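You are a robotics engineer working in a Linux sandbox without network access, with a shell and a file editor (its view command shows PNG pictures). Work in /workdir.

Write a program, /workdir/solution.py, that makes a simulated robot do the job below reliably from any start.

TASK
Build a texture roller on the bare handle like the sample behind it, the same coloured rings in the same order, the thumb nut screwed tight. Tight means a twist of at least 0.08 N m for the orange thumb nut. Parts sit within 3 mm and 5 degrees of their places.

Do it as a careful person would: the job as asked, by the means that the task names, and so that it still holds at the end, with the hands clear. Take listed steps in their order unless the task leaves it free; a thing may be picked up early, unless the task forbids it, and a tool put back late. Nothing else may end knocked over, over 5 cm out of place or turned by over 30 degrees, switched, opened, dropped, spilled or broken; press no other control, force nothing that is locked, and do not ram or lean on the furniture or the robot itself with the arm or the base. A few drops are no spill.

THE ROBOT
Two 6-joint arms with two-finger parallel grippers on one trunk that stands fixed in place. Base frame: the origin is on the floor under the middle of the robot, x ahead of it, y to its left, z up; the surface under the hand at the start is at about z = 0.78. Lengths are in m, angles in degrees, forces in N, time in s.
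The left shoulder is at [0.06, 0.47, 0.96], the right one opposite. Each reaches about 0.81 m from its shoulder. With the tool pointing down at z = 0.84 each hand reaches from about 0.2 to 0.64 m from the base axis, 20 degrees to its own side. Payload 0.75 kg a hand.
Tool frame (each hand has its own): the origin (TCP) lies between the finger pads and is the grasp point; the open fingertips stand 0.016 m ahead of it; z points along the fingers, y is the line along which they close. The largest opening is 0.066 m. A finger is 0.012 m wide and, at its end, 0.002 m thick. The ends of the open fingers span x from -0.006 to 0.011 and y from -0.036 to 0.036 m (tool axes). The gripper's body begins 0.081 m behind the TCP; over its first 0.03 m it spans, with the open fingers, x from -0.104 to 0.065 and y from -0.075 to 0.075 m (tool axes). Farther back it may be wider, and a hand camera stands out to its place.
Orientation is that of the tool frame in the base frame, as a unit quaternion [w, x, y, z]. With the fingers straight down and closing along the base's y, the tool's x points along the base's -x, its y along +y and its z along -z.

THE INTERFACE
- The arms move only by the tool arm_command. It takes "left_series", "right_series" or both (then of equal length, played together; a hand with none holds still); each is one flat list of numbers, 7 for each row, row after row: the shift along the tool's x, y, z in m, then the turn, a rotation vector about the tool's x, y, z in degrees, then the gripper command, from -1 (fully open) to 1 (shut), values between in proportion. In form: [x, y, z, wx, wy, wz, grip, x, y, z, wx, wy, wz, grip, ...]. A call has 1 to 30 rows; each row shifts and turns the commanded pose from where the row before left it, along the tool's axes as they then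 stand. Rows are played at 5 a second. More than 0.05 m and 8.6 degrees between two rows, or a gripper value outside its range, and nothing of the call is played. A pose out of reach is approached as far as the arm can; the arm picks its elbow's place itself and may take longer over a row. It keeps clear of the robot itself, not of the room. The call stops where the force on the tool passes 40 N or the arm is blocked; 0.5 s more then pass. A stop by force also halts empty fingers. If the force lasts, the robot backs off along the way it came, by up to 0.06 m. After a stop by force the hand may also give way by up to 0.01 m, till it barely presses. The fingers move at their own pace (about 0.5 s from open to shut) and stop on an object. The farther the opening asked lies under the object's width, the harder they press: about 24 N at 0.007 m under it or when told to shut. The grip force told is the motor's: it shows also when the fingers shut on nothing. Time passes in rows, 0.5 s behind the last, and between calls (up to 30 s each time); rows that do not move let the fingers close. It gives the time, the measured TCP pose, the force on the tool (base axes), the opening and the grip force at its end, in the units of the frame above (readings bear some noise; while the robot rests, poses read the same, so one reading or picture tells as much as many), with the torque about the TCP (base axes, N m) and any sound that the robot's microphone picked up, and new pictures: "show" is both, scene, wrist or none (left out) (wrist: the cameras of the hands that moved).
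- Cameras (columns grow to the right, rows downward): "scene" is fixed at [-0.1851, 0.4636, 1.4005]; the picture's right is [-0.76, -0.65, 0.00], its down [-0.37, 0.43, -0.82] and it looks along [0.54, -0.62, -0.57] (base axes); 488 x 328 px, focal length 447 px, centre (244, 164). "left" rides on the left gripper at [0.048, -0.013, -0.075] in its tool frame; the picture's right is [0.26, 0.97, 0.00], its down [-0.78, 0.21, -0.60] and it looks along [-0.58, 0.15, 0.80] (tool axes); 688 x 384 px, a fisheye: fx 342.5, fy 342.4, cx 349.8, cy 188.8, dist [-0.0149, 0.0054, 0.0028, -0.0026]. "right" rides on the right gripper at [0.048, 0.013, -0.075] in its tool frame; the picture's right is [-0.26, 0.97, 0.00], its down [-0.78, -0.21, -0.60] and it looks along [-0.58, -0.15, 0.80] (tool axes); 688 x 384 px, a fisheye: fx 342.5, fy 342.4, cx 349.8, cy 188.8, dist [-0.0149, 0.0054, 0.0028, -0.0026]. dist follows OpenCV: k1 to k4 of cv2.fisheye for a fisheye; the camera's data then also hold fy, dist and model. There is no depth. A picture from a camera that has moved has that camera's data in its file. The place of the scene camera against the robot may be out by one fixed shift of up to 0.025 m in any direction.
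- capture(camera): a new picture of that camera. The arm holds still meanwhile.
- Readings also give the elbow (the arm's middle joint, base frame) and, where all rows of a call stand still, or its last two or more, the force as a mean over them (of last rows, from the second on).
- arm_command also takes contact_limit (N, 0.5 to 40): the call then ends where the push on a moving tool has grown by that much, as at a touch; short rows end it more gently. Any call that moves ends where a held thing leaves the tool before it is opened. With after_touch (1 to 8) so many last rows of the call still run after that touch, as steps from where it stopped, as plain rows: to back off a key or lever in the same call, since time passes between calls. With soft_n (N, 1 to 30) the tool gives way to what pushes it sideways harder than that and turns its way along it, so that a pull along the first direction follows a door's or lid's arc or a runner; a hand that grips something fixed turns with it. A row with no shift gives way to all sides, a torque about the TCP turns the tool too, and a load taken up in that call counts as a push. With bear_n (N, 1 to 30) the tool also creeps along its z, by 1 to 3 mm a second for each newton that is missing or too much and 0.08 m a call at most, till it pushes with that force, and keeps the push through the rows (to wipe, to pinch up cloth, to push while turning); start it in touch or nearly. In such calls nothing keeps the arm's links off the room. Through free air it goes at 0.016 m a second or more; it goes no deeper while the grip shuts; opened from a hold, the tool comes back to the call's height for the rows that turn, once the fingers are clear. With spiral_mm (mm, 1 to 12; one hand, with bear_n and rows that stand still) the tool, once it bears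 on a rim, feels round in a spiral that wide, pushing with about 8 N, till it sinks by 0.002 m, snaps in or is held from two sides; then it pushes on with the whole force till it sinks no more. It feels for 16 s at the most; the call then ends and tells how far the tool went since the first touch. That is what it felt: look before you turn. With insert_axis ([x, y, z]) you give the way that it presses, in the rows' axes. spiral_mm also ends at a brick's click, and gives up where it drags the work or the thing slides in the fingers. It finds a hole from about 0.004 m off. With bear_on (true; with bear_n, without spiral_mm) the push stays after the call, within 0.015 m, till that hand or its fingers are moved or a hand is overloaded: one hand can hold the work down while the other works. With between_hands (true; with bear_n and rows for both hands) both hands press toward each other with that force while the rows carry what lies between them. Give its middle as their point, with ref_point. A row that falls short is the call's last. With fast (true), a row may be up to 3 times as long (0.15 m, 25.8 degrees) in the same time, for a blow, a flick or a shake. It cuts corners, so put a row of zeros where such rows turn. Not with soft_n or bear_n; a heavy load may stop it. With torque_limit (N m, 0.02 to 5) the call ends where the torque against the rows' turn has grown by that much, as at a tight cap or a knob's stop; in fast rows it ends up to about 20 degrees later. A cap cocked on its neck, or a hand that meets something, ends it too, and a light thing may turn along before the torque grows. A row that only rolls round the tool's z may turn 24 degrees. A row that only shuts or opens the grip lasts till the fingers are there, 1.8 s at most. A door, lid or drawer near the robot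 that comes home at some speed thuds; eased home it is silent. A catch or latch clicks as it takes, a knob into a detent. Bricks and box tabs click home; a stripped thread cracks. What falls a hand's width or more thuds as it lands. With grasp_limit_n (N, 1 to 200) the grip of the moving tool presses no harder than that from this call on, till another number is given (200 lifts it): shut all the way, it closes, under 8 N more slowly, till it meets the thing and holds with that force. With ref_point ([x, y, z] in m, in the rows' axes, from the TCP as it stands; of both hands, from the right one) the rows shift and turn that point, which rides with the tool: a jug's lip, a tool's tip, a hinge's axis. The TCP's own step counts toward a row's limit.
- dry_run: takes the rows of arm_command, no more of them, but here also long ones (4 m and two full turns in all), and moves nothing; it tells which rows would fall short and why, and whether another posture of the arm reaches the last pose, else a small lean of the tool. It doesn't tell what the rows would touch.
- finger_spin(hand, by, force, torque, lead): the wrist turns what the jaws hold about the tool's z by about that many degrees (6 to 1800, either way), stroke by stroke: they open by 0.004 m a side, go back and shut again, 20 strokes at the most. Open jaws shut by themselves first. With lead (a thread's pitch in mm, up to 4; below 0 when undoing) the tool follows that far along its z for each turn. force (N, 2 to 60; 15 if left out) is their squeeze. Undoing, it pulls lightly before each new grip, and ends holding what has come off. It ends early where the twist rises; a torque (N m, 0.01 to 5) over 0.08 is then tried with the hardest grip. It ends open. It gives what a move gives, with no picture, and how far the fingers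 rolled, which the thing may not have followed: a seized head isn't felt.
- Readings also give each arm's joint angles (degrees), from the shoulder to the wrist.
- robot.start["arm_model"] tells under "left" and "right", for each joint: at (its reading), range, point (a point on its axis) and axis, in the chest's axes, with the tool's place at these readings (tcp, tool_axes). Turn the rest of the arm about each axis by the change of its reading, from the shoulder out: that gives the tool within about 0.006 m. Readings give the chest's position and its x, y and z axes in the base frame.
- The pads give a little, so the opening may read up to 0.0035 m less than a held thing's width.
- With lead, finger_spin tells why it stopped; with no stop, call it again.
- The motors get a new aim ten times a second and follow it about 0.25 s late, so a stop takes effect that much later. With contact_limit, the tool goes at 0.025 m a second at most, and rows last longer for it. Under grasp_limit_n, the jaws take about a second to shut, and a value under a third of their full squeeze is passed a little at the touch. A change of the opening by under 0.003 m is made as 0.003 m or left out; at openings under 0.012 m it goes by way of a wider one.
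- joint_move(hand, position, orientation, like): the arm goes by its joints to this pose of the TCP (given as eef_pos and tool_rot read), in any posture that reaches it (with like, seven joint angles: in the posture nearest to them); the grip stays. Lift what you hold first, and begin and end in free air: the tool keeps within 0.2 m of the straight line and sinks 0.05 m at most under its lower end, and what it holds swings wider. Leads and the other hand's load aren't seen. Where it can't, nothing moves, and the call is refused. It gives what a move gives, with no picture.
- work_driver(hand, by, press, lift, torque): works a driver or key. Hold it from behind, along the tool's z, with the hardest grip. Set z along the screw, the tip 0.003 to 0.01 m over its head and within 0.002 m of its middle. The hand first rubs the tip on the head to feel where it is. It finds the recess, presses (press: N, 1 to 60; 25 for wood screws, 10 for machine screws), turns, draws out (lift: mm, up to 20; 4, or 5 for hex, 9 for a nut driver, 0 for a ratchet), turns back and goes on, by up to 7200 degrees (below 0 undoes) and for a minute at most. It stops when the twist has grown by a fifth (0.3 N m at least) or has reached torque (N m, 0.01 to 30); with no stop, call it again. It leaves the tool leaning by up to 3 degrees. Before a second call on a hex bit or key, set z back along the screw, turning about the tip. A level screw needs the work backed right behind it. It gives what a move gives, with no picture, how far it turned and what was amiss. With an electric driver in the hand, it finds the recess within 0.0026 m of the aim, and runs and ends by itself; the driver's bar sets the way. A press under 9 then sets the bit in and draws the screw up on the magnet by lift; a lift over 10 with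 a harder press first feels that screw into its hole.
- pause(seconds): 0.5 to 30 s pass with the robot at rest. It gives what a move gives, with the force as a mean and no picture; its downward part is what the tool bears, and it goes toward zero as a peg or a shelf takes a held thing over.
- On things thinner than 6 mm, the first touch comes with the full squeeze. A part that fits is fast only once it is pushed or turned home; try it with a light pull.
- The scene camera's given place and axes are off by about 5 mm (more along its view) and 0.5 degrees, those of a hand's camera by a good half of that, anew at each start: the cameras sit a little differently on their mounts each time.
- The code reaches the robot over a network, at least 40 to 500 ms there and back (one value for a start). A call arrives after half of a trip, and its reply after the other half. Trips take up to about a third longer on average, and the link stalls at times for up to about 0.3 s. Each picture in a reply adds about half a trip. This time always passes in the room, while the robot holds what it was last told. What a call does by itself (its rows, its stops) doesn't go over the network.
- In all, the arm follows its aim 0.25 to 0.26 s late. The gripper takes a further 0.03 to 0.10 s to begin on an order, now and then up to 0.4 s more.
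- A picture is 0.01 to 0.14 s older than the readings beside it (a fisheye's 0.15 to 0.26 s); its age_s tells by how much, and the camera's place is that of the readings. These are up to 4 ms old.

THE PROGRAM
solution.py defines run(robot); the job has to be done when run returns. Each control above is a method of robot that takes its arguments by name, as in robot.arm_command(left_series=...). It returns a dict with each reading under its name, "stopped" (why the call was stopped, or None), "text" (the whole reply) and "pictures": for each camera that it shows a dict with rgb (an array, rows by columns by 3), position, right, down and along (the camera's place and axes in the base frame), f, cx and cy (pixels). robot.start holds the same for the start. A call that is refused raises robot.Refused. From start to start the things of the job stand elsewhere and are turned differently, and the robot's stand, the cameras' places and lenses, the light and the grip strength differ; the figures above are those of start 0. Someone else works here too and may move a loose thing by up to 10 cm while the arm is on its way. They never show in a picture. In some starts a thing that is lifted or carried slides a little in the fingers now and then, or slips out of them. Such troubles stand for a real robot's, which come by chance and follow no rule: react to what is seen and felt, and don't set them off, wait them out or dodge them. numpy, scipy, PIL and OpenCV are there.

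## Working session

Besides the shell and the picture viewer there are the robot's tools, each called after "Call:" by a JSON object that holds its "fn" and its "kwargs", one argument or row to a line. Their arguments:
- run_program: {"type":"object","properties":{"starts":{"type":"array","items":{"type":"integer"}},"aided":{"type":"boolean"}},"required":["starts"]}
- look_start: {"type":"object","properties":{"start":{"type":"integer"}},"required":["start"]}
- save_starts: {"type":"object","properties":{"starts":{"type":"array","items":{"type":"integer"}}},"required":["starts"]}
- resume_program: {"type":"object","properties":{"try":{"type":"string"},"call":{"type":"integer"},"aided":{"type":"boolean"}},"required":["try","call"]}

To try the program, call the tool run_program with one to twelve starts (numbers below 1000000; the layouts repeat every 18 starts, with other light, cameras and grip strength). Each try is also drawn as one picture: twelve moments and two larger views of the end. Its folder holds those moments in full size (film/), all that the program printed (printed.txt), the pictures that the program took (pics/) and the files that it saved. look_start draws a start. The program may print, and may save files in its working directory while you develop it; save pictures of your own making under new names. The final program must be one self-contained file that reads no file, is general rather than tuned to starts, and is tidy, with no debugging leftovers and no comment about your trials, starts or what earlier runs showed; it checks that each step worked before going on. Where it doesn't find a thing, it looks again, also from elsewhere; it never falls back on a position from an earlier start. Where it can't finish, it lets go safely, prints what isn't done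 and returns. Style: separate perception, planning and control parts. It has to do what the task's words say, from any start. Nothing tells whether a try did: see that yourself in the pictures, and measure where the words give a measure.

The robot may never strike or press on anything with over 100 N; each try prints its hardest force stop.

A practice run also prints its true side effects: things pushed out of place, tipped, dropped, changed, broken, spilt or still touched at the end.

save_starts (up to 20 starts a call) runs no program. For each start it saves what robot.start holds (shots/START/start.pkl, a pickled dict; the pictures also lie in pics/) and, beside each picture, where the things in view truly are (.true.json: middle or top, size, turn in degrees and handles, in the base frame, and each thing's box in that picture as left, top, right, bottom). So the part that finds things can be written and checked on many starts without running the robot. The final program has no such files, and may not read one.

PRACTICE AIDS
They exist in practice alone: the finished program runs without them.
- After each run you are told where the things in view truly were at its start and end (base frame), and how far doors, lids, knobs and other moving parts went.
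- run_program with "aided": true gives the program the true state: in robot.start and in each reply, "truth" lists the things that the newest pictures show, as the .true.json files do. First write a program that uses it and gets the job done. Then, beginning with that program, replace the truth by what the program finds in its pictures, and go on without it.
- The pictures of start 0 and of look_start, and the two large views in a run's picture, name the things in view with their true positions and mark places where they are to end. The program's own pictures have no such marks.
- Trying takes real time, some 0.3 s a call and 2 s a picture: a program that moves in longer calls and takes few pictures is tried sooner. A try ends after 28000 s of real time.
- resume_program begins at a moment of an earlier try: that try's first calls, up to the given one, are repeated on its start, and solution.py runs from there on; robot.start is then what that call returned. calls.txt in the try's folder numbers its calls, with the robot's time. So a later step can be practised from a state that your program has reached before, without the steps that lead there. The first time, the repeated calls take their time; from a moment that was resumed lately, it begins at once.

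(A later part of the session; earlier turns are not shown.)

```bash
cd /workdir && cat src/1_geometry.py src/2_shapes.py
```

```text
"""Builds a texture roller like the sample: core, five rings, end disc, washer and thumb nut.

Perception fits models of the fixture and the parts to the wrist pictures, and learns each
arm's joint errors on the way. Planning chooses hands, grasps, hand-over spots and routes.
Control moves the arms by their readings. The job strings the steps together and checks each.
"""
from contextlib import contextmanager
from functools import cache, cached_property, partial
from itertools import chain, islice, product
from typing import NamedTuple

import cv2
import numpy as np
from scipy.spatial.transform import Rotation

MM = 1e-3
DEG = np.pi / 180
HANDS = ('left', 'right')
UP = np.array([0.0, 0.0, 1.0])
DOWNWARD = np.diag([-1.0, 1.0, -1.0])


class Trouble(Exception):
    """A step did not work."""


# ----------------------------------------------------------------------------
# Geometry
# ----------------------------------------------------------------------------

def skew(v):
    return np.array([[0, -v[2], v[1]], [v[2], 0, -v[0]], [-v[1], v[0], 0]])


def rotation(vector):
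    return cv2.Rodrigues(np.array(vector, float))[0]


def rotation_vector(R):
    return Rotation.from_matrix(R).as_rotvec()


def pose(position=(0, 0, 0), R=None):
    T = np.eye(4)
    T[:3, 3] = position
    if R is not None:
        T[:3, :3] = R
    return T


def upright(x, y, z, yaw=0.0):
    return pose((x, y, z), rotation(UP * yaw))


def hand_pose(position, yaw=0.0, pitch=0.0):
    """The tool pointing down, turned about the vertical, then pitched about its closing line."""
    return pose(position, rotation(UP * yaw) @ DOWNWARD @ rotation((0, pitch, 0)))


def raised(T, height):
    return pose(T[:3, 3] + UP * height, T[:3, :3])


def step_pose(d):
    return pose(d[:3], rotation(d[3:]))


def inverse(T):
    return pose(-T[:3, :3].T @ T[:3, 3], T[:3, :3].T)


def transform(T, points):
    return np.asarray(points) @ T[:3, :3].T + T[:3, 3]


def difference(T, start):
    """Shift and turn that lead from `start` to `T`, in the axes they are given in."""
    return np.r_[T[:3, 3] - start[:3, 3], rotation_vector(T[:3, :3] @ start[:3, :3].T)]


def displaced(T, d):
    return pose(T[:3, 3] + d[:3], rotation(d[3:]) @ T[:3, :3])


def unit(v):
    return v / (np.linalg.norm(v, axis=-1, keepdims=True) + 1e-12)


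def nearest_rotation(M):
    u, _, v = np.linalg.svd(M)
    return u @ v


def heading(T):
    return np.arctan2(T[1, 0], T[0, 0])


def tilt(T):
    """Angle between straight up and the z axis of a pose."""
    return np.arccos(np.clip(T[2, 2], -1.0, 1.0))


def lean(T):
    """Angle between the vertical and the z axis of a pose, whichever way that points."""
    return min(tilt(T), np.pi - tilt(T))


def wrap(angle, period=2 * np.pi):
    return (angle + period / 2) % period - period / 2


class Chain:
    """Kinematics of one arm, in the terms of its readings."""

    JOINTS = [0, 1, 3, 4, 5, 6]
    LEAST_BEND = 12 * DEG

    def __init__(self, start, hand):
        model = start['arm_model'][hand]
        chest = np.array(start['chest position'])
        self.hand = hand
        self.home = np.radians(model['at'])[self.JOINTS]
        self.limits = np.radians(model['range'])[self.JOINTS]
        self.points = np.array(model['point'])[self.JOINTS] + chest
        self.axes = unit(np.array(model['axis'])[self.JOINTS])
        self.tool = pose(np.array(model['tcp']) + chest, nearest_rotation(np.array(model['tool_axes']).T))
        self.shoulder, elbow, wrist = self.points[[1, 2, 4]]
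        self.wrist = transform(inverse(self.tool), wrist)
        self.length = np.linalg.norm(elbow - self.shoulder) + np.linalg.norm(wrist - elbow)
        self.roll_sense = np.sign(self.axes[5] @ self.tool[:3, 2])

    def forward(self, q):
        """Tool pose, and each joint's twist (velocity at the origin, then turn) as a column."""
        T = np.eye(4)
        axes, points = np.zeros((6, 3)), np.zeros((6, 3))
        for k, (axis, point, turn) in enumerate(zip(self.axes, self.points, q - self.home)):
            axes[k], points[k] = T[:3, :3] @ axis, transform(T, point)
            R = rotation(axis * turn)
            T = T @ pose(point - R @ point, R)
        return T @ self.tool, np.vstack([np.cross(points, axes).T, axes.T])

    def jacobian(self, q):
        T, twists = self.forward(q)
        return T, np.vstack([twists[:3] - skew(T[:3, 3]) @ twists[3:], twists[3:]])

    def bend(self, T):
        """How far the elbow is from straight with the tool at `T`."""
        return 2 * np.arccos(min(np.linalg.norm(transform(T, self.wrist) - self.shoulder) / self.length, 1.0))

    def solve(self, T):
        """Joint angles that give the tool pose `T` with the elbow up, or None."""
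        if self.bend(T) < self.LEAST_BEND:
            return None
        x, y, _ = transform(T, self.wrist) - self.shoulder
        q = np.array([np.arctan2(y, x) * self.axes[0, 2], 0.5, 1.0, 0.0, 1.5, 0.0])
        q[5] = self.roll_sense * heading(inverse(self.forward(q)[0]) @ T)
        for _ in range(40):
            reached, J = self.jacobian(q)
            error = difference(T, reached)
            if np.abs(error).max() < 1e-5:
                return wrap(q)
            step = np.linalg.solve(J.T @ J + 1e-6 * np.eye(6), J.T @ error)
            q = q + step / max(1.0, np.abs(step).max() / 0.4)
        return None

    def read_pose(self, reading):
        w, x, y, z = reading[self.hand + '_tool_rot']
        return pose(reading[self.hand + '_eef_pos'], Rotation.from_quat([x, y, z, w]).as_matrix())

    def read_joints(self, reading):
        """The joint readings, with their rounding refined by the tool pose read beside them."""
        q = np.radians(reading[self.hand + '_joint angles'])[self.JOINTS]
        T, J = self.jacobian(q)
        weight = 1 / np.array([1e-4] * 3 + [1.2e-3] * 3)
        A = np.vstack([J * weight[:, None], np.eye(6) / 6e-4])
        b = np.r_[difference(self.read_pose(reading), T) * weight, np.zeros(6)]
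        return q + np.linalg.lstsq(A, b, rcond=None)[0]


# ----------------------------------------------------------------------------
# Shapes of the things, each a few prisms along its own z (sizes in mm)
# ----------------------------------------------------------------------------

def circle(diameter, sides=48):
    angles = np.arange(sides) * 2 * np.pi / sides
    return diameter / 2 * np.c_[np.cos(angles), np.sin(angles)]


def rectangle(width, length):
    return np.array([[1, 1], [-1, 1], [-1, -1], [1, -1]]) * [width / 2, length / 2]


def rounded_bar(width, length, head_radius, tail_radius):
    corners = []
    for k, (sx, sy) in enumerate([(1, 1), (-1, 1), (-1, -1), (1, -1)]):
        radius = head_radius if sy > 0 else tail_radius
        angles = (k + np.linspace(0, 1, 6)) * np.pi / 2
        middle = [sx * (width / 2 - radius), sy * (length / 2 - radius)]
        corners.append(middle + radius * np.c_[np.cos(angles), np.sin(angles)])
    return np.vstack(corners)


def toothed(teeth, profile):
    """An outline that repeats a profile of (fraction of the pitch, radius)."""
    fractions, radii = np.array(profile).T
    angles = (np.arange(teeth)[:, None] + fractions).ravel() * 2 * np.pi / teeth
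    return np.tile(radii, teeth)[:, None] * np.c_[np.cos(angles), np.sin(angles)]


class Prism:
    """A solid with an optional hole. It gives points on its edges and tells what it hides."""

    GRID = 0.25 * MM

    def __init__(self, outline, bottom, top, hole=None, at=(0, 0), step=1.0, weight=1.0, walls=True, rim=True):
        self.outline = (outline + at) * MM
        self.hole = None if hole is None else (hole + at) * MM
        self.bottom, self.top = bottom * MM, top * MM
        self.step, self.weight, self.walls, self.rim = step * MM, weight, walls, rim
        self.low = np.r_[self.outline.min(0), self.bottom]
        self.high = np.r_[self.outline.max(0), self.top]
        self.solid = self._cross_section() if top - bottom > 1 else None

    def _cross_section(self):
        size = np.ceil((self.high - self.low)[:2] / self.GRID).astype(int) + 1
        section = np.zeros(size[::-1], np.uint8)
        for polygon, value in ((self.outline, 1), (self.hole, 0)):
            if polygon is not None:
                corners = np.round((polygon - self.low[:2]) / self.GRID * 16).astype(np.int32)
                cv2.fillPoly(section, [corners], value, shift=4)
        return cv2.erode(section, np.ones((3, 3)), borderValue=0).astype(bool)

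    def edges(self):
        """Rows of: point, direction, the normals of the two faces, and whether the crease shows."""
        rows = []
        for polygon in [self.outline] + ([] if self.hole is None else [self.hole[::-1]]):
            sides = np.roll(polygon, -1, 0) - polygon
            lengths = np.linalg.norm(sides, axis=1)
            along = np.c_[unit(sides), np.zeros(len(sides))]
            normals = np.cross(along, UP)
            ends = np.cumsum(lengths)
            count = int(ends[-1] / self.step)
            runs = (np.arange(count) + 0.5) * ends[-1] / count
            side = np.searchsorted(ends, runs)
            left = ends[side] - runs
            clear = (lengths[side] < 5 * MM) | (np.minimum(left, lengths[side] - left) > 0.6 * MM)
            side, left = side[clear], left[clear]
            points = polygon[side] + along[side, :2] * (lengths[side] - left)[:, None]
            ones = np.ones((len(side), 1))
            if self.rim:
                rows.append(np.c_[points, ones * self.top, along[side], normals[side], ones * UP, ones])
            if self.solid is None or not self.walls:
                continue
            rows.append(np.c_[points, ones * self.bottom, along[side], normals[side], ones * -UP, ones])
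            ones = np.ones((len(polygon), 1))
            for z in np.arange(self.bottom + self.step, self.top - 0.4 * self.step, self.step):
                rows.append(np.c_[polygon, ones * z, ones * UP, normals, np.roll(normals, 1, 0),
                                  ones * (len(polygon) == 4)])
        return np.vstack(rows)

    def skin(self):
        """Rows of: a point on the surface away from the edges, and its normal."""
        middle = (self.low + self.high)[:2] / 2
        ring = circle(2, 12) @ rotation(UP * 0.26)[:2, :2]
        reach = np.abs(self.outline - middle).max(0).min()
        inner = 0 if self.hole is None else np.linalg.norm(self.hole - middle, axis=1).max()
        ones = np.ones((len(ring), 1))
        face = middle + ring * (reach * 0.9 + inner) / 2
        wall = middle + ring * reach / (np.abs(ring).max(1, keepdims=True) if len(self.outline) == 4 else 1)
        rows = [np.zeros((0, 6))]
        if reach - inner > 2 * MM:
            rows += [np.c_[face, ones * self.top, ones * UP], np.c_[face, ones * self.bottom, ones * -UP]]
        if self.top - self.bottom > 8 * MM:
            rows += [np.c_[wall, ones * z, ring, 0 * ones] for z in np.linspace(self.bottom, self.top, 4)[1:3]]
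        return np.vstack(rows)

    def hides(self, points, eye):
        """Which of the points, given in this prism's frame, it hides from the eye."""
        hidden = np.zeros(len(points), bool)
        if self.solid is None:
            return hidden
        rays = eye - points + 1e-12
        shrink = np.array([0, 0, 0.3 * MM])
        a, b = (self.low + shrink - points) / rays, (self.high - shrink - points) / rays
        enter, leave = np.maximum(np.minimum(a, b).max(1), 0), np.minimum(np.maximum(a, b).min(1), 1)
        met = np.nonzero(leave > enter)[0]
        t = enter[met, None] + (leave - enter)[met, None] * np.linspace(0.02, 0.98, 12)
        cells = np.round((points[met, None, :2] + t[..., None] * rays[met, None, :2] - self.low[:2]) / self.GRID)
        cells = np.clip(cells.astype(int), 0, np.array(self.solid.shape[::-1]) - 1)
        hidden[met] = self.solid[cells[..., 1], cells[..., 0]].any(1)
        return hidden

    def distances(self, points):
        """How near each of the points comes to the box or cylinder around this prism; below 0 within that."""
        offsets, half = np.abs(points - (self.low + self.high) / 2), (self.high - self.low) / 2
        if len(self.outline) > 24:
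            offsets = np.c_[np.hypot(offsets[:, 0], offsets[:, 1]), np.zeros(len(points)), offsets[:, 2]]
        return np.linalg.norm(np.maximum(offsets - half, 0), axis=1) + np.minimum((offsets - half).max(1), 0)


class Shape:
    def __init__(self, prisms):
        self.prisms = prisms
        edges = [prism.edges() for prism in prisms]
        self.edges = np.vstack(edges)
        self.steps = np.concatenate([np.full(len(e), p.step) for e, p in zip(edges, prisms)])
        self.weights = np.concatenate([np.full(len(e), p.weight) for e, p in zip(edges, prisms)])
        self.ranks = np.random.default_rng(0).permutation(len(self.edges)) / len(self.edges)
        skin = np.vstack([prism.skin() for prism in prisms])
        self.skin = skin[np.all([prism.distances(skin[:, :3] + skin[:, 3:] * MM) > 0 for prism in prisms], 0)]
        low, high = np.min([p.low for p in prisms], 0), np.max([p.high for p in prisms], 0)
        self.middle, self.radius = (low + high) / 2, np.linalg.norm(high - low) / 2
        self.width, self.height = (high - low)[:2].max(), high[2]
        self.points = self.edges[self.ranks * len(self.edges) < 120, :3]

    def rested(self, R):
        """The pose in which it rests, turned by `R`, on the plane z = 0 with its middle over the origin."""
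        x, y, _ = R @ self.middle
        return pose((-x, -y, -(self.edges[:, :3] @ R[2]).min()), R)


def square_teeth(root, tip):
    return [(0, root), (0.08, tip), (0.29, tip), (0.5, tip), (0.58, root), (0.79, root)]


RING_OUTLINES = {
    'green': toothed(20, square_teeth(21.0, 23.0)),
    'yellow': toothed(12, square_teeth(20.5, 23.0)),
    'purple': toothed(8, square_teeth(20.5, 23.0)),
    'red': toothed(28, [(0, 23.0), (0.5, 21.0)]),
    'black': toothed(16, [(k / 8, 21.7 + 1.25 * np.cos(k * np.pi / 4)) for k in range(8)]),
    'blue': toothed(8, [(k / 8, 20.6 + 2.4 * abs(np.cos(k * np.pi / 8))) for k in range(8)]),
}
RING_SEATS = 22.9 + 12.06 * np.arange(5)
BOARD_SIZE, BOARD_THICKNESS = (240, 540), 9
AXLE_SPOT, SAMPLE_SPOT, LABEL_SPOT, LABEL_SIZE = (-50, 40), (78, 40), (41.9, -45.3), (26.3, 90.4)
PEDESTALS, PEDESTAL_HEIGHT = {'disc': ((50, -232), 20), 'washer': ((-45, -168), 14)}, 8
AXLE_TOP, ROLLER_TOP, TABLE_HEIGHT = 102 * MM, 106 * MM, 0.78
SEATS = {'core': 18.5 * MM, 'disc': 83.4 * MM, 'washer': 88.5 * MM, 'nut': 92.3 * MM}
BASE_FRONT, BASE_TOP = 0.18, 0.86


def ring_shapes(colour):
    """A ring as it looks with either face up."""
    outline = RING_OUTLINES[colour]
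    return [Shape([Prism(face, 0, 12, rectangle(16.6, 16.6), step=0.8)])
            for face in (outline, outline[::-1] * [1, -1])]


def bar_prism(x=0.0, y=0.0):
    return Prism(rounded_bar(27.8, 164.5, 7, 13), 0, 13.2, at=(x, y - 67.7), step=2, weight=0.3)


def nut_prisms(bottom=0.0):
    """The fluted body, chamfered into a smooth cap."""
    return [Prism(circle(25.1), bottom, bottom + 12.5, step=0.8, rim=False),
            Prism(circle(24.4), bottom + 12.5, bottom + 13.8, step=0.8, walls=False)]


def sample_shape(order):
    """The sample roller above its handle; plain rings stand in while their order is unread."""
    rings = [Prism(RING_OUTLINES[colour], seat, seat + 12, step=0.8) for colour, seat in zip(order, RING_SEATS)]
    return Shape((rings or [Prism(circle(44.5), 23, 83.3)]) + [Prism(circle(36), 83.5, 88.5), *nut_prisms(92)])


PLAIN_SAMPLE = sample_shape([])


def handle_shape():
    return Shape([bar_prism(), Prism(circle(14), 13.2, 18.3), Prism(circle(8), 18.3, 92, weight=0.5),
                  Prism(circle(5.9), 92, 101, step=0.6)])


def label_shape():
    return Shape([Prism(rectangle(*LABEL_SIZE), 0, 0.3, at=LABEL_SPOT)])


def board_shape():
    cleats = []
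    for x, y in (AXLE_SPOT, SAMPLE_SPOT):
        cleats += [(rectangle(7.5, 16), (x + side, y + along)) for side in (-18, 18) for along in (-30, -129)]
        cleats += [(rectangle(16, 8), (x, y + along)) for along in (18.9, -154.4)]
    prisms = [Prism(outline, 0, 9.6, at=at, step=1.5, weight=0.5) for outline, at in cleats]
    prisms += [Prism(circle(width), 0, PEDESTAL_HEIGHT, at=at, weight=0.1) for at, width in PEDESTALS.values()]
    return Shape(prisms + [bar_prism(*SAMPLE_SPOT), Prism(rectangle(*BOARD_SIZE), -0.1, 0, step=4, weight=0.3)])


def floor_height(points, margin=0.0):
    """Height of the board or the table under points of the board's frame."""
    on_board = (np.abs(points[..., :2]) < np.array(BOARD_SIZE) / 2 * MM + margin).all(-1)
    return np.where(on_board, 0.0, -BOARD_THICKNESS * MM)


class Kind(NamedTuple):
    """What is known of a kind of loose part."""
    shapes: list
    colour: str       # None for bare steel, which mirrors what is around it
    crispness: float  # the share of its outline that usually shows as an edge
    square: bool      # whether it has a square hole or shaft, so that its yaw matters
    lying: float      # angle of its axis from the vertical when it has toppled, or None
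    width: float      # between the fingers
    waist: float      # height of the place where it is gripped
    bite: float       # how far the fingertips go beyond that place
    let_go: float     # height on the axle from which it slides home by itself
    thread: float = 0.0    # the last part of its way, which it has to be screwed
    capped: bool = False   # whether its hole is closed at the top

    @property
    def opening(self):
        return self.width + 18 * MM


KINDS = {colour: Kind(ring_shapes(colour), colour, 0.6, True, 90 * DEG, 46 * MM, 6 * MM, 2.5 * MM, 75 * MM)
         for colour in RING_OUTLINES}
KINDS.update(
    core=Kind([Shape([Prism(circle(36), 0, 4.1, rectangle(8.6, 8.6)),
                      Prism(rectangle(16, 16), 4.1, 61.2),
                      Prism(rectangle(12, 12), 61.2, 65, rectangle(8.6, 8.6), walls=False)])],
              'white', 0.75, True, 100 * DEG, 16 * MM, 48 * MM, 3 * MM, 95 * MM),
    disc=Kind([Shape([Prism(circle(36), 0, 4.9, circle(8.2), step=0.8)])],
              'white', 0.85, False, 90 * DEG, 36 * MM, 2.5 * MM, 3.5 * MM, 95 * MM),
    washer=Kind([Shape([Prism(circle(19.6), 0, 3, circle(8.6), step=0.6, weight=0.15, rim=False),
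                        Prism(circle(19.4), 0, 3, circle(8.6), step=0.6, weight=1.6, walls=False)])],
                None, 0.8, False, None, 19.6 * MM, 1.5 * MM, 3.5 * MM, 95 * MM),
    nut=Kind([Shape(nut_prisms())], 'orange', 0.75, False, 90 * DEG, 26 * MM, 6.8 * MM, 3 * MM, 98.3 * MM,
             thread=6 * MM, capped=True))

# The middle of the fingertips' edges in the tool frame.
FINGERTIP = np.array([3.5, 0, 16]) * MM
# One finger as (tool x, distance from the plane of its tip, tool z): straight edges, and convex pieces.
FINGER_EDGES = np.array([[(7.3, 0, 16), (-0.4, 0, 16)], [(-1.9, 0.1, 14), (-13.9, 3.4, -20)],
                         [(9.1, 3.1, 13.5), (13.45, 12.25, -8)]]) * MM
FINGER_PIECES = [np.array(piece) * MM for piece in (
    [(8.6, 0, 16), (-1.7, 0, 16), (8.6, 2, 16), (-1.7, 2, 16), (-24, 6.2, -48), (21, 28, -45), (19, 6, -45)],
    [(21 + x, u, z - 51) for x, z in circle(16.5, 8) for u in (6.7, 25.2)],
    [(19, 6.7, -55), (19, 25.2, -55), (19, 6.7, -71), (19, 30, -71), (-24, 6.2, -48), (-24, 6.2, -71)])]
# The outer corner of its root on the side that the camera cannot see.
FINGER_HEEL = np.array([-24, 28, -48]) * MM


def finger_points(points, side, opening):
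    return (points + [0, opening / 2, 0]) * [1, side, 1]


def fingertips(T, opening):
    return transform(T, np.array([finger_points(FINGERTIP, side, opening) for side in (-1, 1)]))


@cache
def gripper_points(opening):
    """Points on the fingers, and points on the body, the camera and the wrist, in the tool frame."""
    tips, roots = FINGER_PIECES[0][:4], np.vstack([FINGER_PIECES[0][4:], FINGER_HEEL])
    finger = [tip + share * (root - tip) for tip, root, share in product(tips, roots, (0, 0.08, 0.17, 0.3, 0.5, 0.75))]
    finger = np.vstack([finger] + FINGER_PIECES[1:])
    body = list(product(np.linspace(-104, 65, 10), np.linspace(-75, 75, 9), (-81, -111)))
    body += product((30, 55, 80), (-30, 0, 30), (-60, -95))
    body += [(x, y, z) for (x, y), z in product(circle(110, 12), (-150, -190, -230))]
    return np.vstack([finger_points(finger, side, opening) for side in (-1, 1)]), np.array(body) * MM
```

```bash
cd /workdir && cat src/3_perception.py; cat hooks.py; cat build.py
```

```text
# ----------------------------------------------------------------------------
# Perception: pictures
# ----------------------------------------------------------------------------

COLOURS = {'wood': (210, 163, 104), 'white': (235, 228, 212), 'orange': (232, 123, 36), 'black': (44, 39, 33),
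           'red': (190, 52, 34), 'yellow': (205, 162, 20), 'green': (62, 125, 60), 'blue': (48, 57, 122),
           'purple': (117, 67, 126)}


def tint_and_level(rgb):
    """Hue and saturation as a point of the plane, and the logarithm of the brightness."""
    rgb = np.asarray(rgb, np.float32)
    hsv = cv2.cvtColor(rgb.reshape(1, -1, 3), cv2.COLOR_RGB2HSV).reshape(rgb.shape)
    return hsv[..., 1] * np.exp(1j * DEG * hsv[..., 0]), np.log(hsv[..., 2] + 5)


def peaks(scores, least, spacing, count):
    """The cells of the highest scores, no two of them near each other in the last two axes."""
    scores, found = scores.copy(), []
    while len(found) < count and scores.max() > least:
        found.append(np.unravel_index(scores.argmax(), scores.shape))
        row, column = found[-1][-2:]
        scores[..., max(row - spacing, 0):row + spacing, max(column - spacing, 0):column + spacing] = 0
    return found


def stands_out(plan, inside, around):
    """How much fuller a plan is under one mask than under another, for every place of the masks."""
    kernel = inside / inside.sum() - around / around.sum()
    return cv2.filter2D(plan, -1, kernel.astype(np.float32), borderType=cv2.BORDER_CONSTANT)


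def edge_field(rgb, blur):
    """Direction of the local edge as (cos, sin) of its doubled angle, shorter where it is faint."""
    level = np.log(cv2.GaussianBlur(rgb, (0, 0), blur) + 25)
    gx, gy = (cv2.Sobel(level, cv2.CV_32F, *order, scale=1 / 8) for order in ((1, 0), (0, 1)))
    xx, yy, xy = (gx * gx).sum(2), (gy * gy).sum(2), (gx * gy).sum(2)
    total = xx + yy + (0.05 / (0.5 + blur)) ** 2
    return np.dstack([(xx - yy) / total, 2 * xy / total])


def roundness(rgb, radius):
    """How much of a circle of this radius lies on edges of an image, for every place of its centre."""
    y, x = np.mgrid[-int(radius) - 2:int(radius) + 3, -int(radius) - 2:int(radius) + 3]
    band = np.maximum(1.5 - np.abs(np.hypot(x, y) - radius), 0)
    kernel, field = band / band.sum() * np.exp(2j * np.arctan2(y, x)), edge_field(rgb, 0.8)
    return cv2.filter2D(field[..., 0], -1, kernel.real) + cv2.filter2D(field[..., 1], -1, kernel.imag)


class Picture:
    """One picture of a hand's fisheye camera."""

    def __init__(self, data):
        self.rgb = np.asarray(data['rgb'], np.float32)
        self.focal = np.array([data['f'], data['fy']])
        self.centre = np.array([data['cx'], data['cy']])
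        self.bend = np.r_[np.asarray(data['dist'])[::-1], 1.0]
        self.soft = cv2.GaussianBlur(self.rgb, (0, 0), 0.6)
        rows, columns = self.rgb.shape[:2]
        u, v = np.meshgrid(np.arange(columns), np.arange(rows))
        self.clear = np.hypot(u - self.centre[0], v - self.centre[1]) < 0.98 * self.focal[0]
        self.clear[:3] = self.clear[-3:] = self.clear[:, :3] = self.clear[:, -3:] = False
        self.edge_field = cache(partial(edge_field, self.rgb))

    def project(self, points):
        radius = np.hypot(points[..., 0], points[..., 1]) + 1e-12
        angle = np.minimum(np.arctan2(radius, points[..., 2]), 1.5)
        scale = angle * np.polyval(self.bend, angle ** 2) / radius
        return points[..., :2] * scale[..., None] * self.focal + self.centre

    @staticmethod
    def read(image, pixels):
        cells = np.clip(np.round(pixels).astype(int), 0, np.array(image.shape[1::-1]) - 1)
        return image[cells[..., 1], cells[..., 0]]

    def shows(self, pixels):
        return self.read(self.clear, pixels)

    @cached_property
    def balanced(self):
        """The picture with its brightness and colour cast evened out by the wood that it shows."""
        tint, level = tint_and_level(self.soft)
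        wood = self.clear & (np.abs(tint - tint_and_level(COLOURS['wood'])[0]) < 0.17) & (level > np.log(60))
        return self.soft * (COLOURS['wood'] / np.median(self.soft[wood], 0)) if wood.sum() > 2000 else self.soft

    def likeness(self, pixels, colour):
        """From 0 to 1, and over a half where no other of COLOURS is nearer."""
        tint, level = tint_and_level(self.read(self.balanced, pixels))
        tints, levels = tint_and_level(list(COLOURS.values()))
        too_far = np.maximum(np.abs(level[..., None] - levels + 0.2) - 0.65, 0)
        distances = np.hypot(np.abs(tint[..., None] - tints), 0.6 * too_far) + 1e-3
        index = list(COLOURS).index(colour)
        other = np.delete(distances, index, -1).min(-1)
        return other / (other + distances[..., index])

    @staticmethod
    def sample(image, pixels):
        grid = pixels.astype(np.float32)
        return cv2.remap(image, grid[..., 0], grid[..., 1], cv2.INTER_LINEAR, borderMode=cv2.BORDER_REPLICATE)

    def cover(self, points):
        """Leave out the convex area around some points given in the camera's frame."""
        between = (points[:, None] + points[None]).reshape(-1, 3) / 2
        hull = cv2.convexHull(np.round(self.project(between)).astype(np.int32))
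        area = np.zeros(self.clear.shape, np.uint8)
        cv2.fillConvexPoly(area, hull, 1)
        cv2.polylines(area, [hull], True, 1, 6)
        self.clear &= area == 0

    def match(self, pixels, normals, weights, reach, blur):
        """How well edge points agree with the picture, for every shift up to `reach` pixels."""
        stride = 1 if blur < 1.5 else 2
        shifts = np.arange(-(reach // stride), reach // stride + 1) * stride
        margin = reach + 1
        field = cv2.copyMakeBorder(self.edge_field(blur) * self.clear[..., None], *[margin] * 4, cv2.BORDER_CONSTANT)
        doubled = np.c_[normals[:, 0] ** 2 - normals[:, 1] ** 2, 2 * normals[:, 0] * normals[:, 1]]
        doubled = (doubled * (weights / weights.sum())[:, None]).astype(np.float32)
        scores = np.zeros((len(shifts), len(shifts)), np.float32)
        for (u, v), direction in zip(np.round(pixels).astype(int) + margin + shifts[0], doubled):
            scores += field[v:v + shifts[-1] * 2 + 1:stride, u:u + shifts[-1] * 2 + 1:stride] @ direction
        return scores, np.dstack(np.meshgrid(shifts, shifts)).astype(float)

    def nearest_edges(self, pixels, normals, reach):
        """Distance along each normal to the edge that suits best, and how distinct that edge is (0 to 1)."""
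        runs = np.arange(-reach - 1, reach + 1.01, 0.5)
        line = pixels[:, None] + runs[:, None] * normals[:, None]
        sideways = 0.7 * normals[:, None, ::-1] * [-1, 1]
        profile = sum(self.sample(self.soft, line + k * sideways) for k in (-1, 0, 1)) / 3
        slope = np.linalg.norm(profile[:, 2:] - profile[:, :-2], axis=2)
        contrast = slope / (profile[:, 1:-1].mean(2) + 25)
        distinct = (contrast ** 2 / (contrast ** 2 + 0.08 ** 2))[:, 1:-1]
        peak = (slope[:, 1:-1] >= slope[:, :-2]) & (slope[:, 1:-1] > slope[:, 2:])
        merit = peak * distinct * np.exp(-0.5 * (runs[2:-2] / (0.8 * reach)) ** 2)
        best, each = merit.argmax(1), np.arange(len(pixels))
        before, top, after = (slope[each, best + k] for k in range(3))
        fine = 0.25 * (before - after) / np.minimum(before - 2 * top + after, -1e-6)
        found = peak[each, best]
        return (runs[best + 2] + fine) * found, distinct[each, best] * found


# ----------------------------------------------------------------------------
# Perception: the frames of the scene and their joint estimate
# ----------------------------------------------------------------------------

def spread(sideways, vertical, rock, yaw):
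    """Standard deviations of a pose, from mm and degrees."""
    return np.array([sideways * MM] * 2 + [vertical * MM] + [rock * DEG] * 2 + [yaw * DEG])


class Frame:
    """A pose under a parent frame; six numbers of the scene's state correct it."""

    def __init__(self, scene, name, shape=None):
        self.scene, self.name, self.shape = scene, name, shape
        self.slot = scene.allocate(6)
        self.parent = self.local = None

    @property
    def known(self):
        return self.local is not None and (self.parent is None or self.parent.known)

    def put(self, parent, local, deviation):
        self.parent, self.local = parent, local
        self.scene.reset(self.slot, np.full(6, 1e-6))
        self.loosen(deviation)

    def loosen(self, deviation):
        """Allow for a movement with these standard deviations along the parent's axes."""
        axes = np.kron(np.eye(2), self.local[:3, :3])
        self.scene.cov[self.slot, self.slot] += axes.T @ np.diag(deviation ** 2) @ axes

    def forget(self):
        self.parent = self.local = None

    def within(self, other):
        return inverse(other.pose) @ self.pose

    @property
    def relative(self):
        return self.local @ step_pose(self.scene.state[self.slot])

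    @property
    def pose(self):
        return self.relative if self.parent is None else self.parent.pose @ self.relative

    def jacobian(self):
        """The frame's twist in the world for a change of each number of the state."""
        J = np.zeros((6, len(self.scene.state))) if self.parent is None else self.parent.jacobian()
        T = self.pose
        J[:3, self.slot] = np.c_[T[:3, :3], skew(T[:3, 3]) @ T[:3, :3]]
        J[3:, self.slot] = np.c_[np.zeros((3, 3)), T[:3, :3]]
        return J


class ToolFrame:
    """Where a hand truly is: its joint readings, plus an offset and some play in each joint."""

    OFFSET = np.array([2.5, 2.5, 2.5, 4, 4, 4]) * DEG
    PLAY = np.array([0.15, 0.12, 0.12, 0.25, 0.2, 0.25]) * DEG
    DRIFT = 0.1 * DEG
    known = True

    def __init__(self, scene, chain, reading):
        self.scene, self.chain, self.hand = scene, chain, chain.hand
        self.parent = Frame(scene, 'stand')
        self.parent.put(None, np.eye(4), spread(3, 8, 0.4, 0.1))
        self.offset, self.play = scene.allocate(6), scene.allocate(6)
        scene.reset(self.offset, self.OFFSET)
        scene.reset(self.play, self.PLAY)
        self.joints = chain.read_joints(reading)
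        self._solved = None, None
        self.follow(reading)

    def follow(self, reading):
        """Take over new readings; the farther a joint has turned, the less its former play tells."""
        self.read_pose, self.opening = self.chain.read_pose(reading), reading[self.hand + '_grip_width']
        self.twist = -self.read_pose[:3, 2] @ reading[self.hand + '_moment']
        joints = self.chain.read_joints(reading)
        turned = np.abs(joints - self.joints)
        self.joints = joints
        kept = np.exp(-(turned + 0.1 * turned.max()) / (1.0 * DEG))
        scene = self.scene
        scene.state[self.play] *= kept
        scene.cov[self.play] *= kept[:, None]
        scene.cov[:, self.play] *= kept
        scene.cov[self.play, self.play] += np.diag(self.PLAY ** 2 * (1 - kept ** 2))
        scene.cov[self.offset, self.offset] += np.eye(6) * self.DRIFT ** 2 * turned[:5].max()

    @property
    def error(self):
        return self.scene.state[self.offset] + self.scene.state[self.play]

    def _forward(self):
        q = self.joints + self.error
        if not np.array_equal(q, self._solved[0]):
            self._solved = q, self.chain.forward(q)
        return self._solved[1]

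    @property
    def pose(self):
        return self.parent.pose @ self._forward()[0]

    def jacobian(self):
        J = self.parent.jacobian()
        J[:, self.offset] = J[:, self.play] = self._forward()[1]
        return J

    def bend(self, T):
        return self.chain.bend(inverse(self.parent.pose) @ T)

    def posture(self, T):
        """The joint readings at which the tool is truly at `T`, or None."""
        q = self.chain.solve(inverse(self.parent.pose) @ T)
        return None if q is None else q - self.error


class Scene:
    """A Kalman filter over both arms' errors and the poses of all things."""

    def __init__(self):
        self.state, self.cov = np.zeros(0), np.zeros((0, 0))
        self.things = []

    def allocate(self, count):
        start = len(self.state)
        self.state, self.cov = np.r_[self.state, np.zeros(count)], np.pad(self.cov, (0, count))
        self.reset(slice(start, start + count), np.ones(count))
        return slice(start, start + count)

    def reset(self, slot, deviation):
        self.state[slot] = self.cov[slot] = self.cov[:, slot] = 0
        self.cov[slot, slot] = np.diag(deviation ** 2)

    def save(self):
        return self.state.copy(), self.cov.copy()

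    def restore(self, saved):
        self.state, self.cov = (array.copy() for array in saved)

    def add(self, thing):
        self.things.append(thing)
        return thing

    def solids(self):
        return [thing for thing in self.things if thing.known]


# ----------------------------------------------------------------------------
# Perception: fitting the scene to a picture
# ----------------------------------------------------------------------------

class Outline:
    """The edge points of one thing that a camera should see."""

    def __init__(self, view, thing, spacing=2.5):
        self.view, self.thing = view, thing
        shape, T = thing.shape, inverse(view.camera.pose) @ thing.pose
        rays = inverse(T)[:3, 3] - shape.edges[:, :3]
        distances = np.linalg.norm(rays, axis=1)
        first, second = ((shape.edges[:, k:k + 3] * rays).sum(1) > 0 for k in (6, 9))
        drawn = (first != second) | (first & (shape.edges[:, 12] > 0))
        lengths = np.linalg.norm(np.cross(shape.edges[:, 3:6], rays), axis=1) * shape.steps / distances ** 2
        chosen = np.nonzero(drawn & (shape.ranks < lengths * view.picture.focal[0] / spacing))[0]
        chosen = chosen[view.sees(transform(thing.pose, shape.edges[chosen, :3]))]
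        self.points, self.directions = shape.edges[chosen, :3], shape.edges[chosen, 3:6]
        self.weights = shape.weights[chosen] * np.where(first == second, 0.6, 1.0)[chosen]

    def __len__(self):
        return len(self.points)

    def project(self):
        """Pixels, edge normals, and each pixel's motion for a twist of the thing against the camera."""
        picture, camera, T = self.view.picture, self.view.camera.pose, self.thing.pose
        world = transform(T, self.points)
        seen = transform(inverse(camera), world)
        pixels = picture.project(seen)
        slopes = np.stack([(picture.project(seen + 1e-5 * axis) - pixels) / 1e-5 for axis in camera[:3, :3]], -1)
        tangents = unit(np.einsum('nij,nj->ni', slopes, self.directions @ T[:3, :3].T))
        motion = np.concatenate([slopes, np.cross(world[:, None], slopes)], -1)
        return pixels, tangents[:, ::-1] * [-1, 1], motion

    def coupling(self):
        return self.thing.jacobian() - self.view.camera.jacobian()

    def agreement(self):
        """The share of the outline that lies on an edge of the picture, from about 0 to 1."""
< truncated lines 329-423 >
... 2]
        face = np.vstack([circle(2, 6), circle(16, 12)]) * MM
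        world = transform(T, np.c_[face, np.full(len(face), part.shape.height * (facing > 0))])
        seen, levels = self.sees(world), self.picture.read(self.picture.soft, self.pixels(world)).sum(1) + 1
        if abs(facing) < 0.4 or not seen[:6].all() or seen[6:].sum() < 7:
            return False
        shade = levels[:6].mean() / levels[6:][seen[6:]].min()
        return shade < 0.8 if facing > 0 else shade > 0.97

    def plan_of(self, colour, world):
        """The likeness to a colour over a grid of points of the world; it is low where they don't show."""
        plan = self.picture.likeness(self.pixels(world), colour).astype(np.float32)
        high = plan > 0.3
        plan[high] = np.where(self.sees(world[high]), plan[high], 0.2)
        return plan

    def circles_in(self, world, radius):
        """The roundness over a grid of points of the world, for a radius in its cells; 0 where they don't show."""
        pixels = self.pixels(world)
        plan = roundness(self.picture.sample(self.picture.rgb, pixels), radius)
        high = plan > 0.2
        plan[high] *= self.sees(world[high])
        return plan

    def hide_fingers(self, opening):
        into = inverse(self.camera.relative)
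        for side in (-1, 1):
            for piece in FINGER_PIECES:
                self.picture.cover(transform(into, finger_points(piece, side, opening)))

    def fit_fingers(self, opening):
        """Find how the camera sits on its mount from where the empty fingers show."""
        prior = self.scene.state.copy()
        outlines = [FingerOutline(self, self.camera.parent, side, opening) for side in (-1, 1)]
        self.align(outlines)
        cov = self.refine(outlines, prior, (6, 4, 3, 2, 2))
        if min(outline.agreement() for outline in outlines) < 0.7:
            self.scene.state = prior
            return False
        self.scene.cov = cov
        return True

    def fit(self, things, anchor=None, limit=90):
        """Correct the scene so that the outlines of the things lie on the picture's edges.

        An anchor is brought into place first, by `limit` pixels at most, to narrow the search for the others.
        """
        scene = self.scene
        prior, cov = scene.save()
        if anchor:
            self.align(self.outlines([anchor]), limit)
            scene.cov = 4 * self.refine(self.outlines([anchor]), prior, (8, 6, 5, 4, 3))
        self.align(self.outlines(things))
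        if np.abs(scene.state - prior).max() > 0.02:
            self.align(self.outlines(things))
        scene.cov = cov
        self.refine(self.outlines(things), prior, (6, 4, 3, 3) if anchor else (4, 3, 3))
        scene.cov = self.refine(self.outlines(things), prior, (2, 2, 1.5))

    def align(self, outlines, limit=90):
        """Coarse step: slide each outline over the picture as a whole, the surest thing first."""
        scene = self.scene
        cov = scene.cov.copy()
        waiting = list(outlines)
        while waiting:
            outline, H, play = max(((outline, *outline.play(cov)) for outline in waiting),
                                   key=lambda each: min(each[0].weights.sum(), 120) / np.trace(each[2]) ** 0.25)
            waiting.remove(outline)
            merit, shift, noise = outline.slide(play, limit)
            if merit > 0:
                gain = cov @ H.T @ np.linalg.inv(H @ cov @ H.T + noise)
                scene.state += gain @ shift
                cov -= gain @ H @ cov

    def refine(self, outlines, prior, reaches):
        """Fine step: draw each edge point to the nearest edge. Returns the covariance that results."""
        scene = self.scene
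        information = np.linalg.inv(scene.cov)
        for reach in reaches:
            A, b = information.copy(), information @ (prior - scene.state)
            for outline in outlines:
                pixels, normals, motion = outline.project()
                misses, distinct = self.picture.nearest_edges(pixels, normals, reach)
                weights = outline.weights * distinct / (1 + (misses / (0.25 * reach)) ** 2)
                weights /= 0.8 ** 2 * (1 + weights.sum() / 300)
                rows = np.einsum('ni,nij->nj', normals, motion)
                coupling = outline.coupling()
                A += coupling.T @ (rows.T * weights) @ rows @ coupling
                b += coupling.T @ (rows.T @ (weights * misses))
            scene.state += np.linalg.solve(A, b)
        cov = np.linalg.inv(A)
        return (cov + cov.T) / 2
import dev,builtins,os,io,traceback,functools
from dev import *
cv2.setNumThreads(1)
class Pk(pickle.Pickler):
    def persistent_id(s,o):
        if isinstance(o,Proxy): return ('robot',)
        if isinstance(o,Kind): return ('kind',[n for n,k in KINDS.items() if k is o][0])
        if isinstance(o,Shape):
            for n,k in KINDS.items():
                for i,sh in enumerate(k.shapes):
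                    if sh is o: return ('shape',n,i)
            n=len(o.prisms);return ('fix','handle' if o.height>.1 and o.width>.1 else 'sample0' if n==4 else {1:'label',8:'sample'}.get(n,'board'))
class Upk(pickle.Unpickler):
    def persistent_load(s,p):
        if p[0]=='robot': return S.robot
        if p[0]=='kind': return KINDS[p[1]]
        if p[0]=='shape': return KINDS[p[1]].shapes[p[2]]
        return dict(label=label_shape,sample0=lambda:PLAIN_SAMPLE,sample=lambda:sample_shape(ORDER),handle=handle_shape,board=board_shape)[p[1]]()
def dump(o,f): Pk(open(f,'wb')).dump(o)
def load(f):
    o=Upk(open(f,'rb')).load();E=o[0] if isinstance(o,tuple) else o.eyes
    E.fixture=[E.board,E.label,E.sample,E.handle];E.snags=getattr(E,'snags',[])
    for n,p in E.parts.items(): p.pedestals=Part(Scene(),n).pedestals;p.ruled_out=getattr(p,'ruled_out',[]);p.askew=getattr(p,'askew',False);p.snags=getattr(p,'snags',[])
    return o
class S: robot=None;log=None;depth=0;n=0;t=0;truth={};nv=0;job=None;view=None;t0=time.process_time();last=None
def log(*a): builtins.print('%4d %5.0f %s'%(S.n,S.t,'  '*S.depth),*a,file=S.log,flush=True)
def say(*a): log('PRINT',*a);builtins.print(S.n,*a)
class Proxy:
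    def __init__(s,r): s.r=r;s.start=r.start;s.Refused=r.Refused
    def took(s,r):
        S.n+=1;S.t=r.get('time_s',S.t)
        if 'time_s' in r: S.last=r
        for t in r.get('truth') or []: S.truth[t['name']]=dict(t,n=S.n)
        if r.get('stopped'): log('STOP',r['stopped'])
        for l in r['text'].split('\n'):
            if 'sound' in l.lower() or 'heard' in l.lower() or 'short' in l.lower(): log('TEXT',l[:200])
        return r
    def arm_command(s,**k): return s.took(s.r.arm_command(**k))
    def capture(s,**k): return s.took(s.r.capture(**k))
    def pause(s,**k): return s.took(s.r.pause(**k))
def tr(name):
    t=S.truth.get(TN.get(name,name));b=S.truth.get('roller board')
    if not t or not b: return ''
    return 'TRUE%s %s z%s yaw%s tilt%s'%('' if t['n']==S.n else '(old)',((np.array(t['centre'])-b['centre'])[:2]*1000).round(),((np.array(t['foot_top_z'])-.789)*1000).round(),t['yaw'],t['tilt'])
def est(p):
    if not p.known: return p.name+' unknown'
    E=S.job.eyes;T=p.within(E.board);H=p.within(E.handle)
    s='%s[%s] %s z%.1f yaw%.0f tilt%.1f'%(p.name,p.parent.hand if p.held else p.parent.name,(transform(T,p.shape.middle)[:2]*1000).round(1),T[2,3]*1000,heading(T)/DEG,np.arccos(T[2,2])/DEG)
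    if np.hypot(*H[:2,3])<.02: s+=' axle%s'%(H[:2,3]*1000).round(1)
    if p.held: s+=' inhand%s'%(p.relative[:3,3]*1000).round(1)
    return s
def fmt(a):
    if isinstance(a,Part): return a.name
    if isinstance(a,Arm): return a.hand
    if isinstance(a,np.ndarray) and a.shape==(4,4): return '%s yaw%.0f lean%.0f'%((a[:3,3]*1000).round(),wrap(heading(a)+np.pi*(a[2,2]<0))/DEG,lean(a)/DEG)
    if isinstance(a,(str,bool,int,float,list)) or a is None: return str(a)
    return ''
def shot(tag,view=None):
    view=view or S.view;cv2.imwrite('o%04d_%s.jpg'%(S.n,tag),overlay(view,scale=1.5),[1,80])
def hook(cls,name,after=None,before=None,quiet=False):
    f=getattr(cls,name);static=isinstance(cls.__dict__[name],staticmethod)
    @functools.wraps(f)
    def g(*a,**k):
        if not quiet: log(name,*map(fmt,a[0 if static else 1:]))
        if before: before(*a,**k)
        S.depth+=1;n=S.n
        try:
            r=f(*a,**k)
            if after: S.n0=n;after(r,*a,**k)
            return r
        finally: S.depth-=1
    setattr(cls,name,staticmethod(g) if static else g)
def install():
    dev.print=say
    def keep(j,part): dump(j,'job_%s_%d.pkl'%(part.name,S.n))
    for n in 'survey find_fixture calibrate read_sample search confirm pick take deliver set_aside set_down thread_on withdraw travel lift_and_look screw_down'.split(): hook(Job,n)
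    hook(Job,'mount',before=keep,after=lambda r,j,p:log('MOUNTED',est(p),tr(p.name),'cpu %.0f'%(time.process_time()-S.t0)));hook(Job,'tighten',before=keep)
    def viewed(r,E,hand,reply=None): S.view=r;dump((E,hand,r.picture.rgb.astype(np.uint8),r.picture.focal,r.picture.centre,r.picture.bend,S.truth),'view_%04d_%s.pkl'%(S.n,hand))
    hook(Eyes,'view',quiet=True,after=viewed)
    def watched(r,E,hand,part,*a):
        log('watch',r,est(part),'b%.2f'%(E.belief(S.view,part) if part.known else 0),'fix%.2f'%S.view.agreement([E.board,E.label,E.sample,E.handle]),tr(part.name));shot(part.name)
    hook(Eyes,'watch',quiet=True,after=watched)
    hook(Eyes,'find',quiet=True,after=lambda r,E,v,p,l:(log('find',r,est(p),'b%.2f'%(E.belief(v,p) if r else 0),tr(p.name)),shot('find')))
    for n in ('find_fixture','recognise_fixture'): hook(Eyes,n,quiet=True,after=lambda r,E,v,n=n:(log(n,r,v.camera.parent.hand,(E.board.pose[:3,3]*1000).round() if E.board.known else '',v.camera.parent.error/DEG),shot('fix'+v.camera.parent.hand,v)))
    hook(Eyes,'take_stock',quiet=True,after=lambda r,E,v:(log('stock',*[n for n,p in E.parts.items() if p.known],'fix%.2f'%v.agreement([E.board,E.label,E.sample,E.handle])),shot('stock',v)))
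    hook(Eyes,'read_rings',quiet=True,after=lambda r,*a:log('rings',r))
    hook(Handling,'hold',quiet=True,after=lambda r,H,near=None:log('hold %.1f'%r.cost,r.hand,fmt(H.part.pose@r.grip),'->',(lambda p:'%.1f %s %s tool %s'%(p.cost,p.base.name,fmt(p.place),fmt(p.base.pose@p.place@r.grip)))(H.placement(r.hand,r.grip))))
    def settled(r,A,goal,point=FINGERTIP,**k): log('settled %d'%(S.n-S.n0),((transform(A.tool.pose,point)-transform(goal,point))*1000).round(1),'lag',((A.command-A.tool.read_pose)[:3,3]*1000).round(1),'q',(A.tool.joints/DEG).round())
    def pre(A,goal,point=FINGERTIP,**k): S.goal=goal,point;S.trace=[]
    hook(Arm,'settle',quiet=True,after=lambda *a,**k:(settled(*a,**k),setattr(S,'goal',None)),before=pre)
    def played(r,A,*a):
        if S.goal:
            goal,point=S.goal;builtins.print(S.n,A.hand,((transform(A.tool.pose,point)-transform(goal,point))*1000).round(1),'lag',((A.command-A.tool.read_pose)[:3,3]*1000).round(1),'F',S.last[A.hand+'_force'],file=S.steps,flush=True)
    S.goal=None;S.steps=open('steps.txt','w');hook(Arm,'play',quiet=True,after=played)
    hook(Arm,'bear_down',quiet=True,before=lambda A,d:log('bear %.0f at'%(d*1000),(transform(inverse(S.job.eyes.handle.pose),A.tool.pose[:3,3])*1000).round(1),'lag',((A.command-A.tool.read_pose)[:3,3]*1000).round(1)))
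    hook(Arm,'follow',quiet=True,after=lambda r,A,l:builtins.print(S.n,'FOLLOW',((A.tool.read_pose-A.command)[:3,3]*1000).round(1),file=S.steps,flush=True))
    hook(Arm,'shut',quiet=True,after=lambda r,A:log('shut %.1f'%(A.tool.opening*1000)))
    hook(Arm,'roll',quiet=True,after=lambda r,A,*a,**k:log('rolled to %.0f twist %.2f'%(A.rolled/DEG,A.tool.twist)))
    hook(Arm,'turn_about',quiet=True,after=lambda r,A,*a,**k:log('turned to %.0f twist %.2f w %.1f'%(A.rolled/DEG,A.tool.twist,A.tool.opening*1000)))
def load_view(f):
    E,hand,rgb,focal,centre,bend,S.truth=load(f)
    v=View(E.scene,E.cameras[hand],Picture(dict(rgb=rgb,f=focal[0],fy=focal[1],cx=centre[0],cy=centre[1],dist=bend[:-1][::-1])));v.hide_fingers(E.tools[hand].opening)
    class J: eyes=E
    S.job=J;S.view=v;E.view=lambda h,reply=None:v
    return E,hand,v
def install_drops(names,seed,share):
    rng=np.random.default_rng(seed);todo={n:rng.uniform(*share) for n in names.split()};f=Arm.follow
    def follow(A,legs):
        p=next((p for p in A.eyes.parts.values() if p.parent is A.tool and p.name in todo),None)
        if p is None or len(legs)<3: return f(A,legs)
        way=sum(legs,[]);k=1+int(todo.pop(p.name)*len(way));f(A,[way[:k]]);log('PRINT DROP',est(p));A.open_to();A.shut()
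        raise Trouble('practice drop')
    Arm.follow=follow
def install_bias(names,seed,size):
    rng=np.random.default_rng(seed);todo=set(names.split());f=Arm.settle
    def settle(A,goal,point=FINGERTIP,**k):
        p=next((p for p in A.eyes.parts.values() if p.parent is A.tool and p.name in todo),None)
        if p is not None and point is not FINGERTIP and k.get('below')==np.inf:
            todo.remove(p.name);a=rng.uniform(0,6.28);d=rng.uniform(*size)*MM*np.array([np.cos(a),np.sin(a),0]);goal=pose(d)@goal;log('PRINT BIAS',p.name,d*1000)
        return f(A,goal,point,**k)
    Arm.settle=settle
def install_odd(seed):
    rng=np.random.default_rng(seed);offs={c:rng.choice([15,30,45,60,75]) for c in RING_OUTLINES};f=Handling.__init__
    def init(H,E,p):
        f(H,E,p)
        if p.name in offs and not p.held: H.YAWS=(offs[p.name]+np.arange(0,360,90))*DEG
    Handling.__init__=init
def main(robot,odd=False,state=None,script=None,drop='',share=(0,1),bias='',size=(1.5,3)):
    S.log=open('log.txt','w');S.robot=Proxy(robot);install()
    if odd: install_odd(int(abs(sum(robot.start['left_eef_pos']))*1e4))
    if drop: install_drops(drop,int(abs(sum(robot.start['left_eef_pos']))*1e4),share)
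    if bias: install_bias(bias,int(abs(sum(robot.start['left_eef_pos']))*1e4),size)
    for t in robot.start.get('truth') or []: S.truth[t['name']]=dict(t,n=0)
    try:
        if state:
            S.n=int(state.split('_')[-1][:-4]);S.job=j=load(state)
        else: S.job=j=Job(S.robot)
        if script: exec(compile(open('/workdir/'+script).read(),script,'exec'),dict(globals(),j=j))
        elif state:
            names=['core',*j.order,'disc','washer','nut']
            for n in names:
                if not j.is_home(j.eyes.parts[n]): j.mount(j.eyes.parts[n])
            j.tighten(j.eyes.parts['nut']);j.withdraw()
        else: j.run()
    except Exception:
        say(traceback.format_exc())
    say('end cpu %.0f'%(time.process_time()-S.t0))
import glob,sys
if sys.argv[1]=='final':
    open('/workdir/solution.py','w').write(''.join(open(f).read() for f in sorted(glob.glob('/workdir/src/[1-9]_*.py'))))
else:
    open('/workdir/solution.py','w').write("import os,sys\nos.environ['OMP_NUM_THREADS']='1'\nsys.path.insert(0,'/workdir')\nimport hooks\ndef run(robot):\n    hooks.main(robot%s)\n"%''.join(','+a for a in sys.argv[2:]))
```

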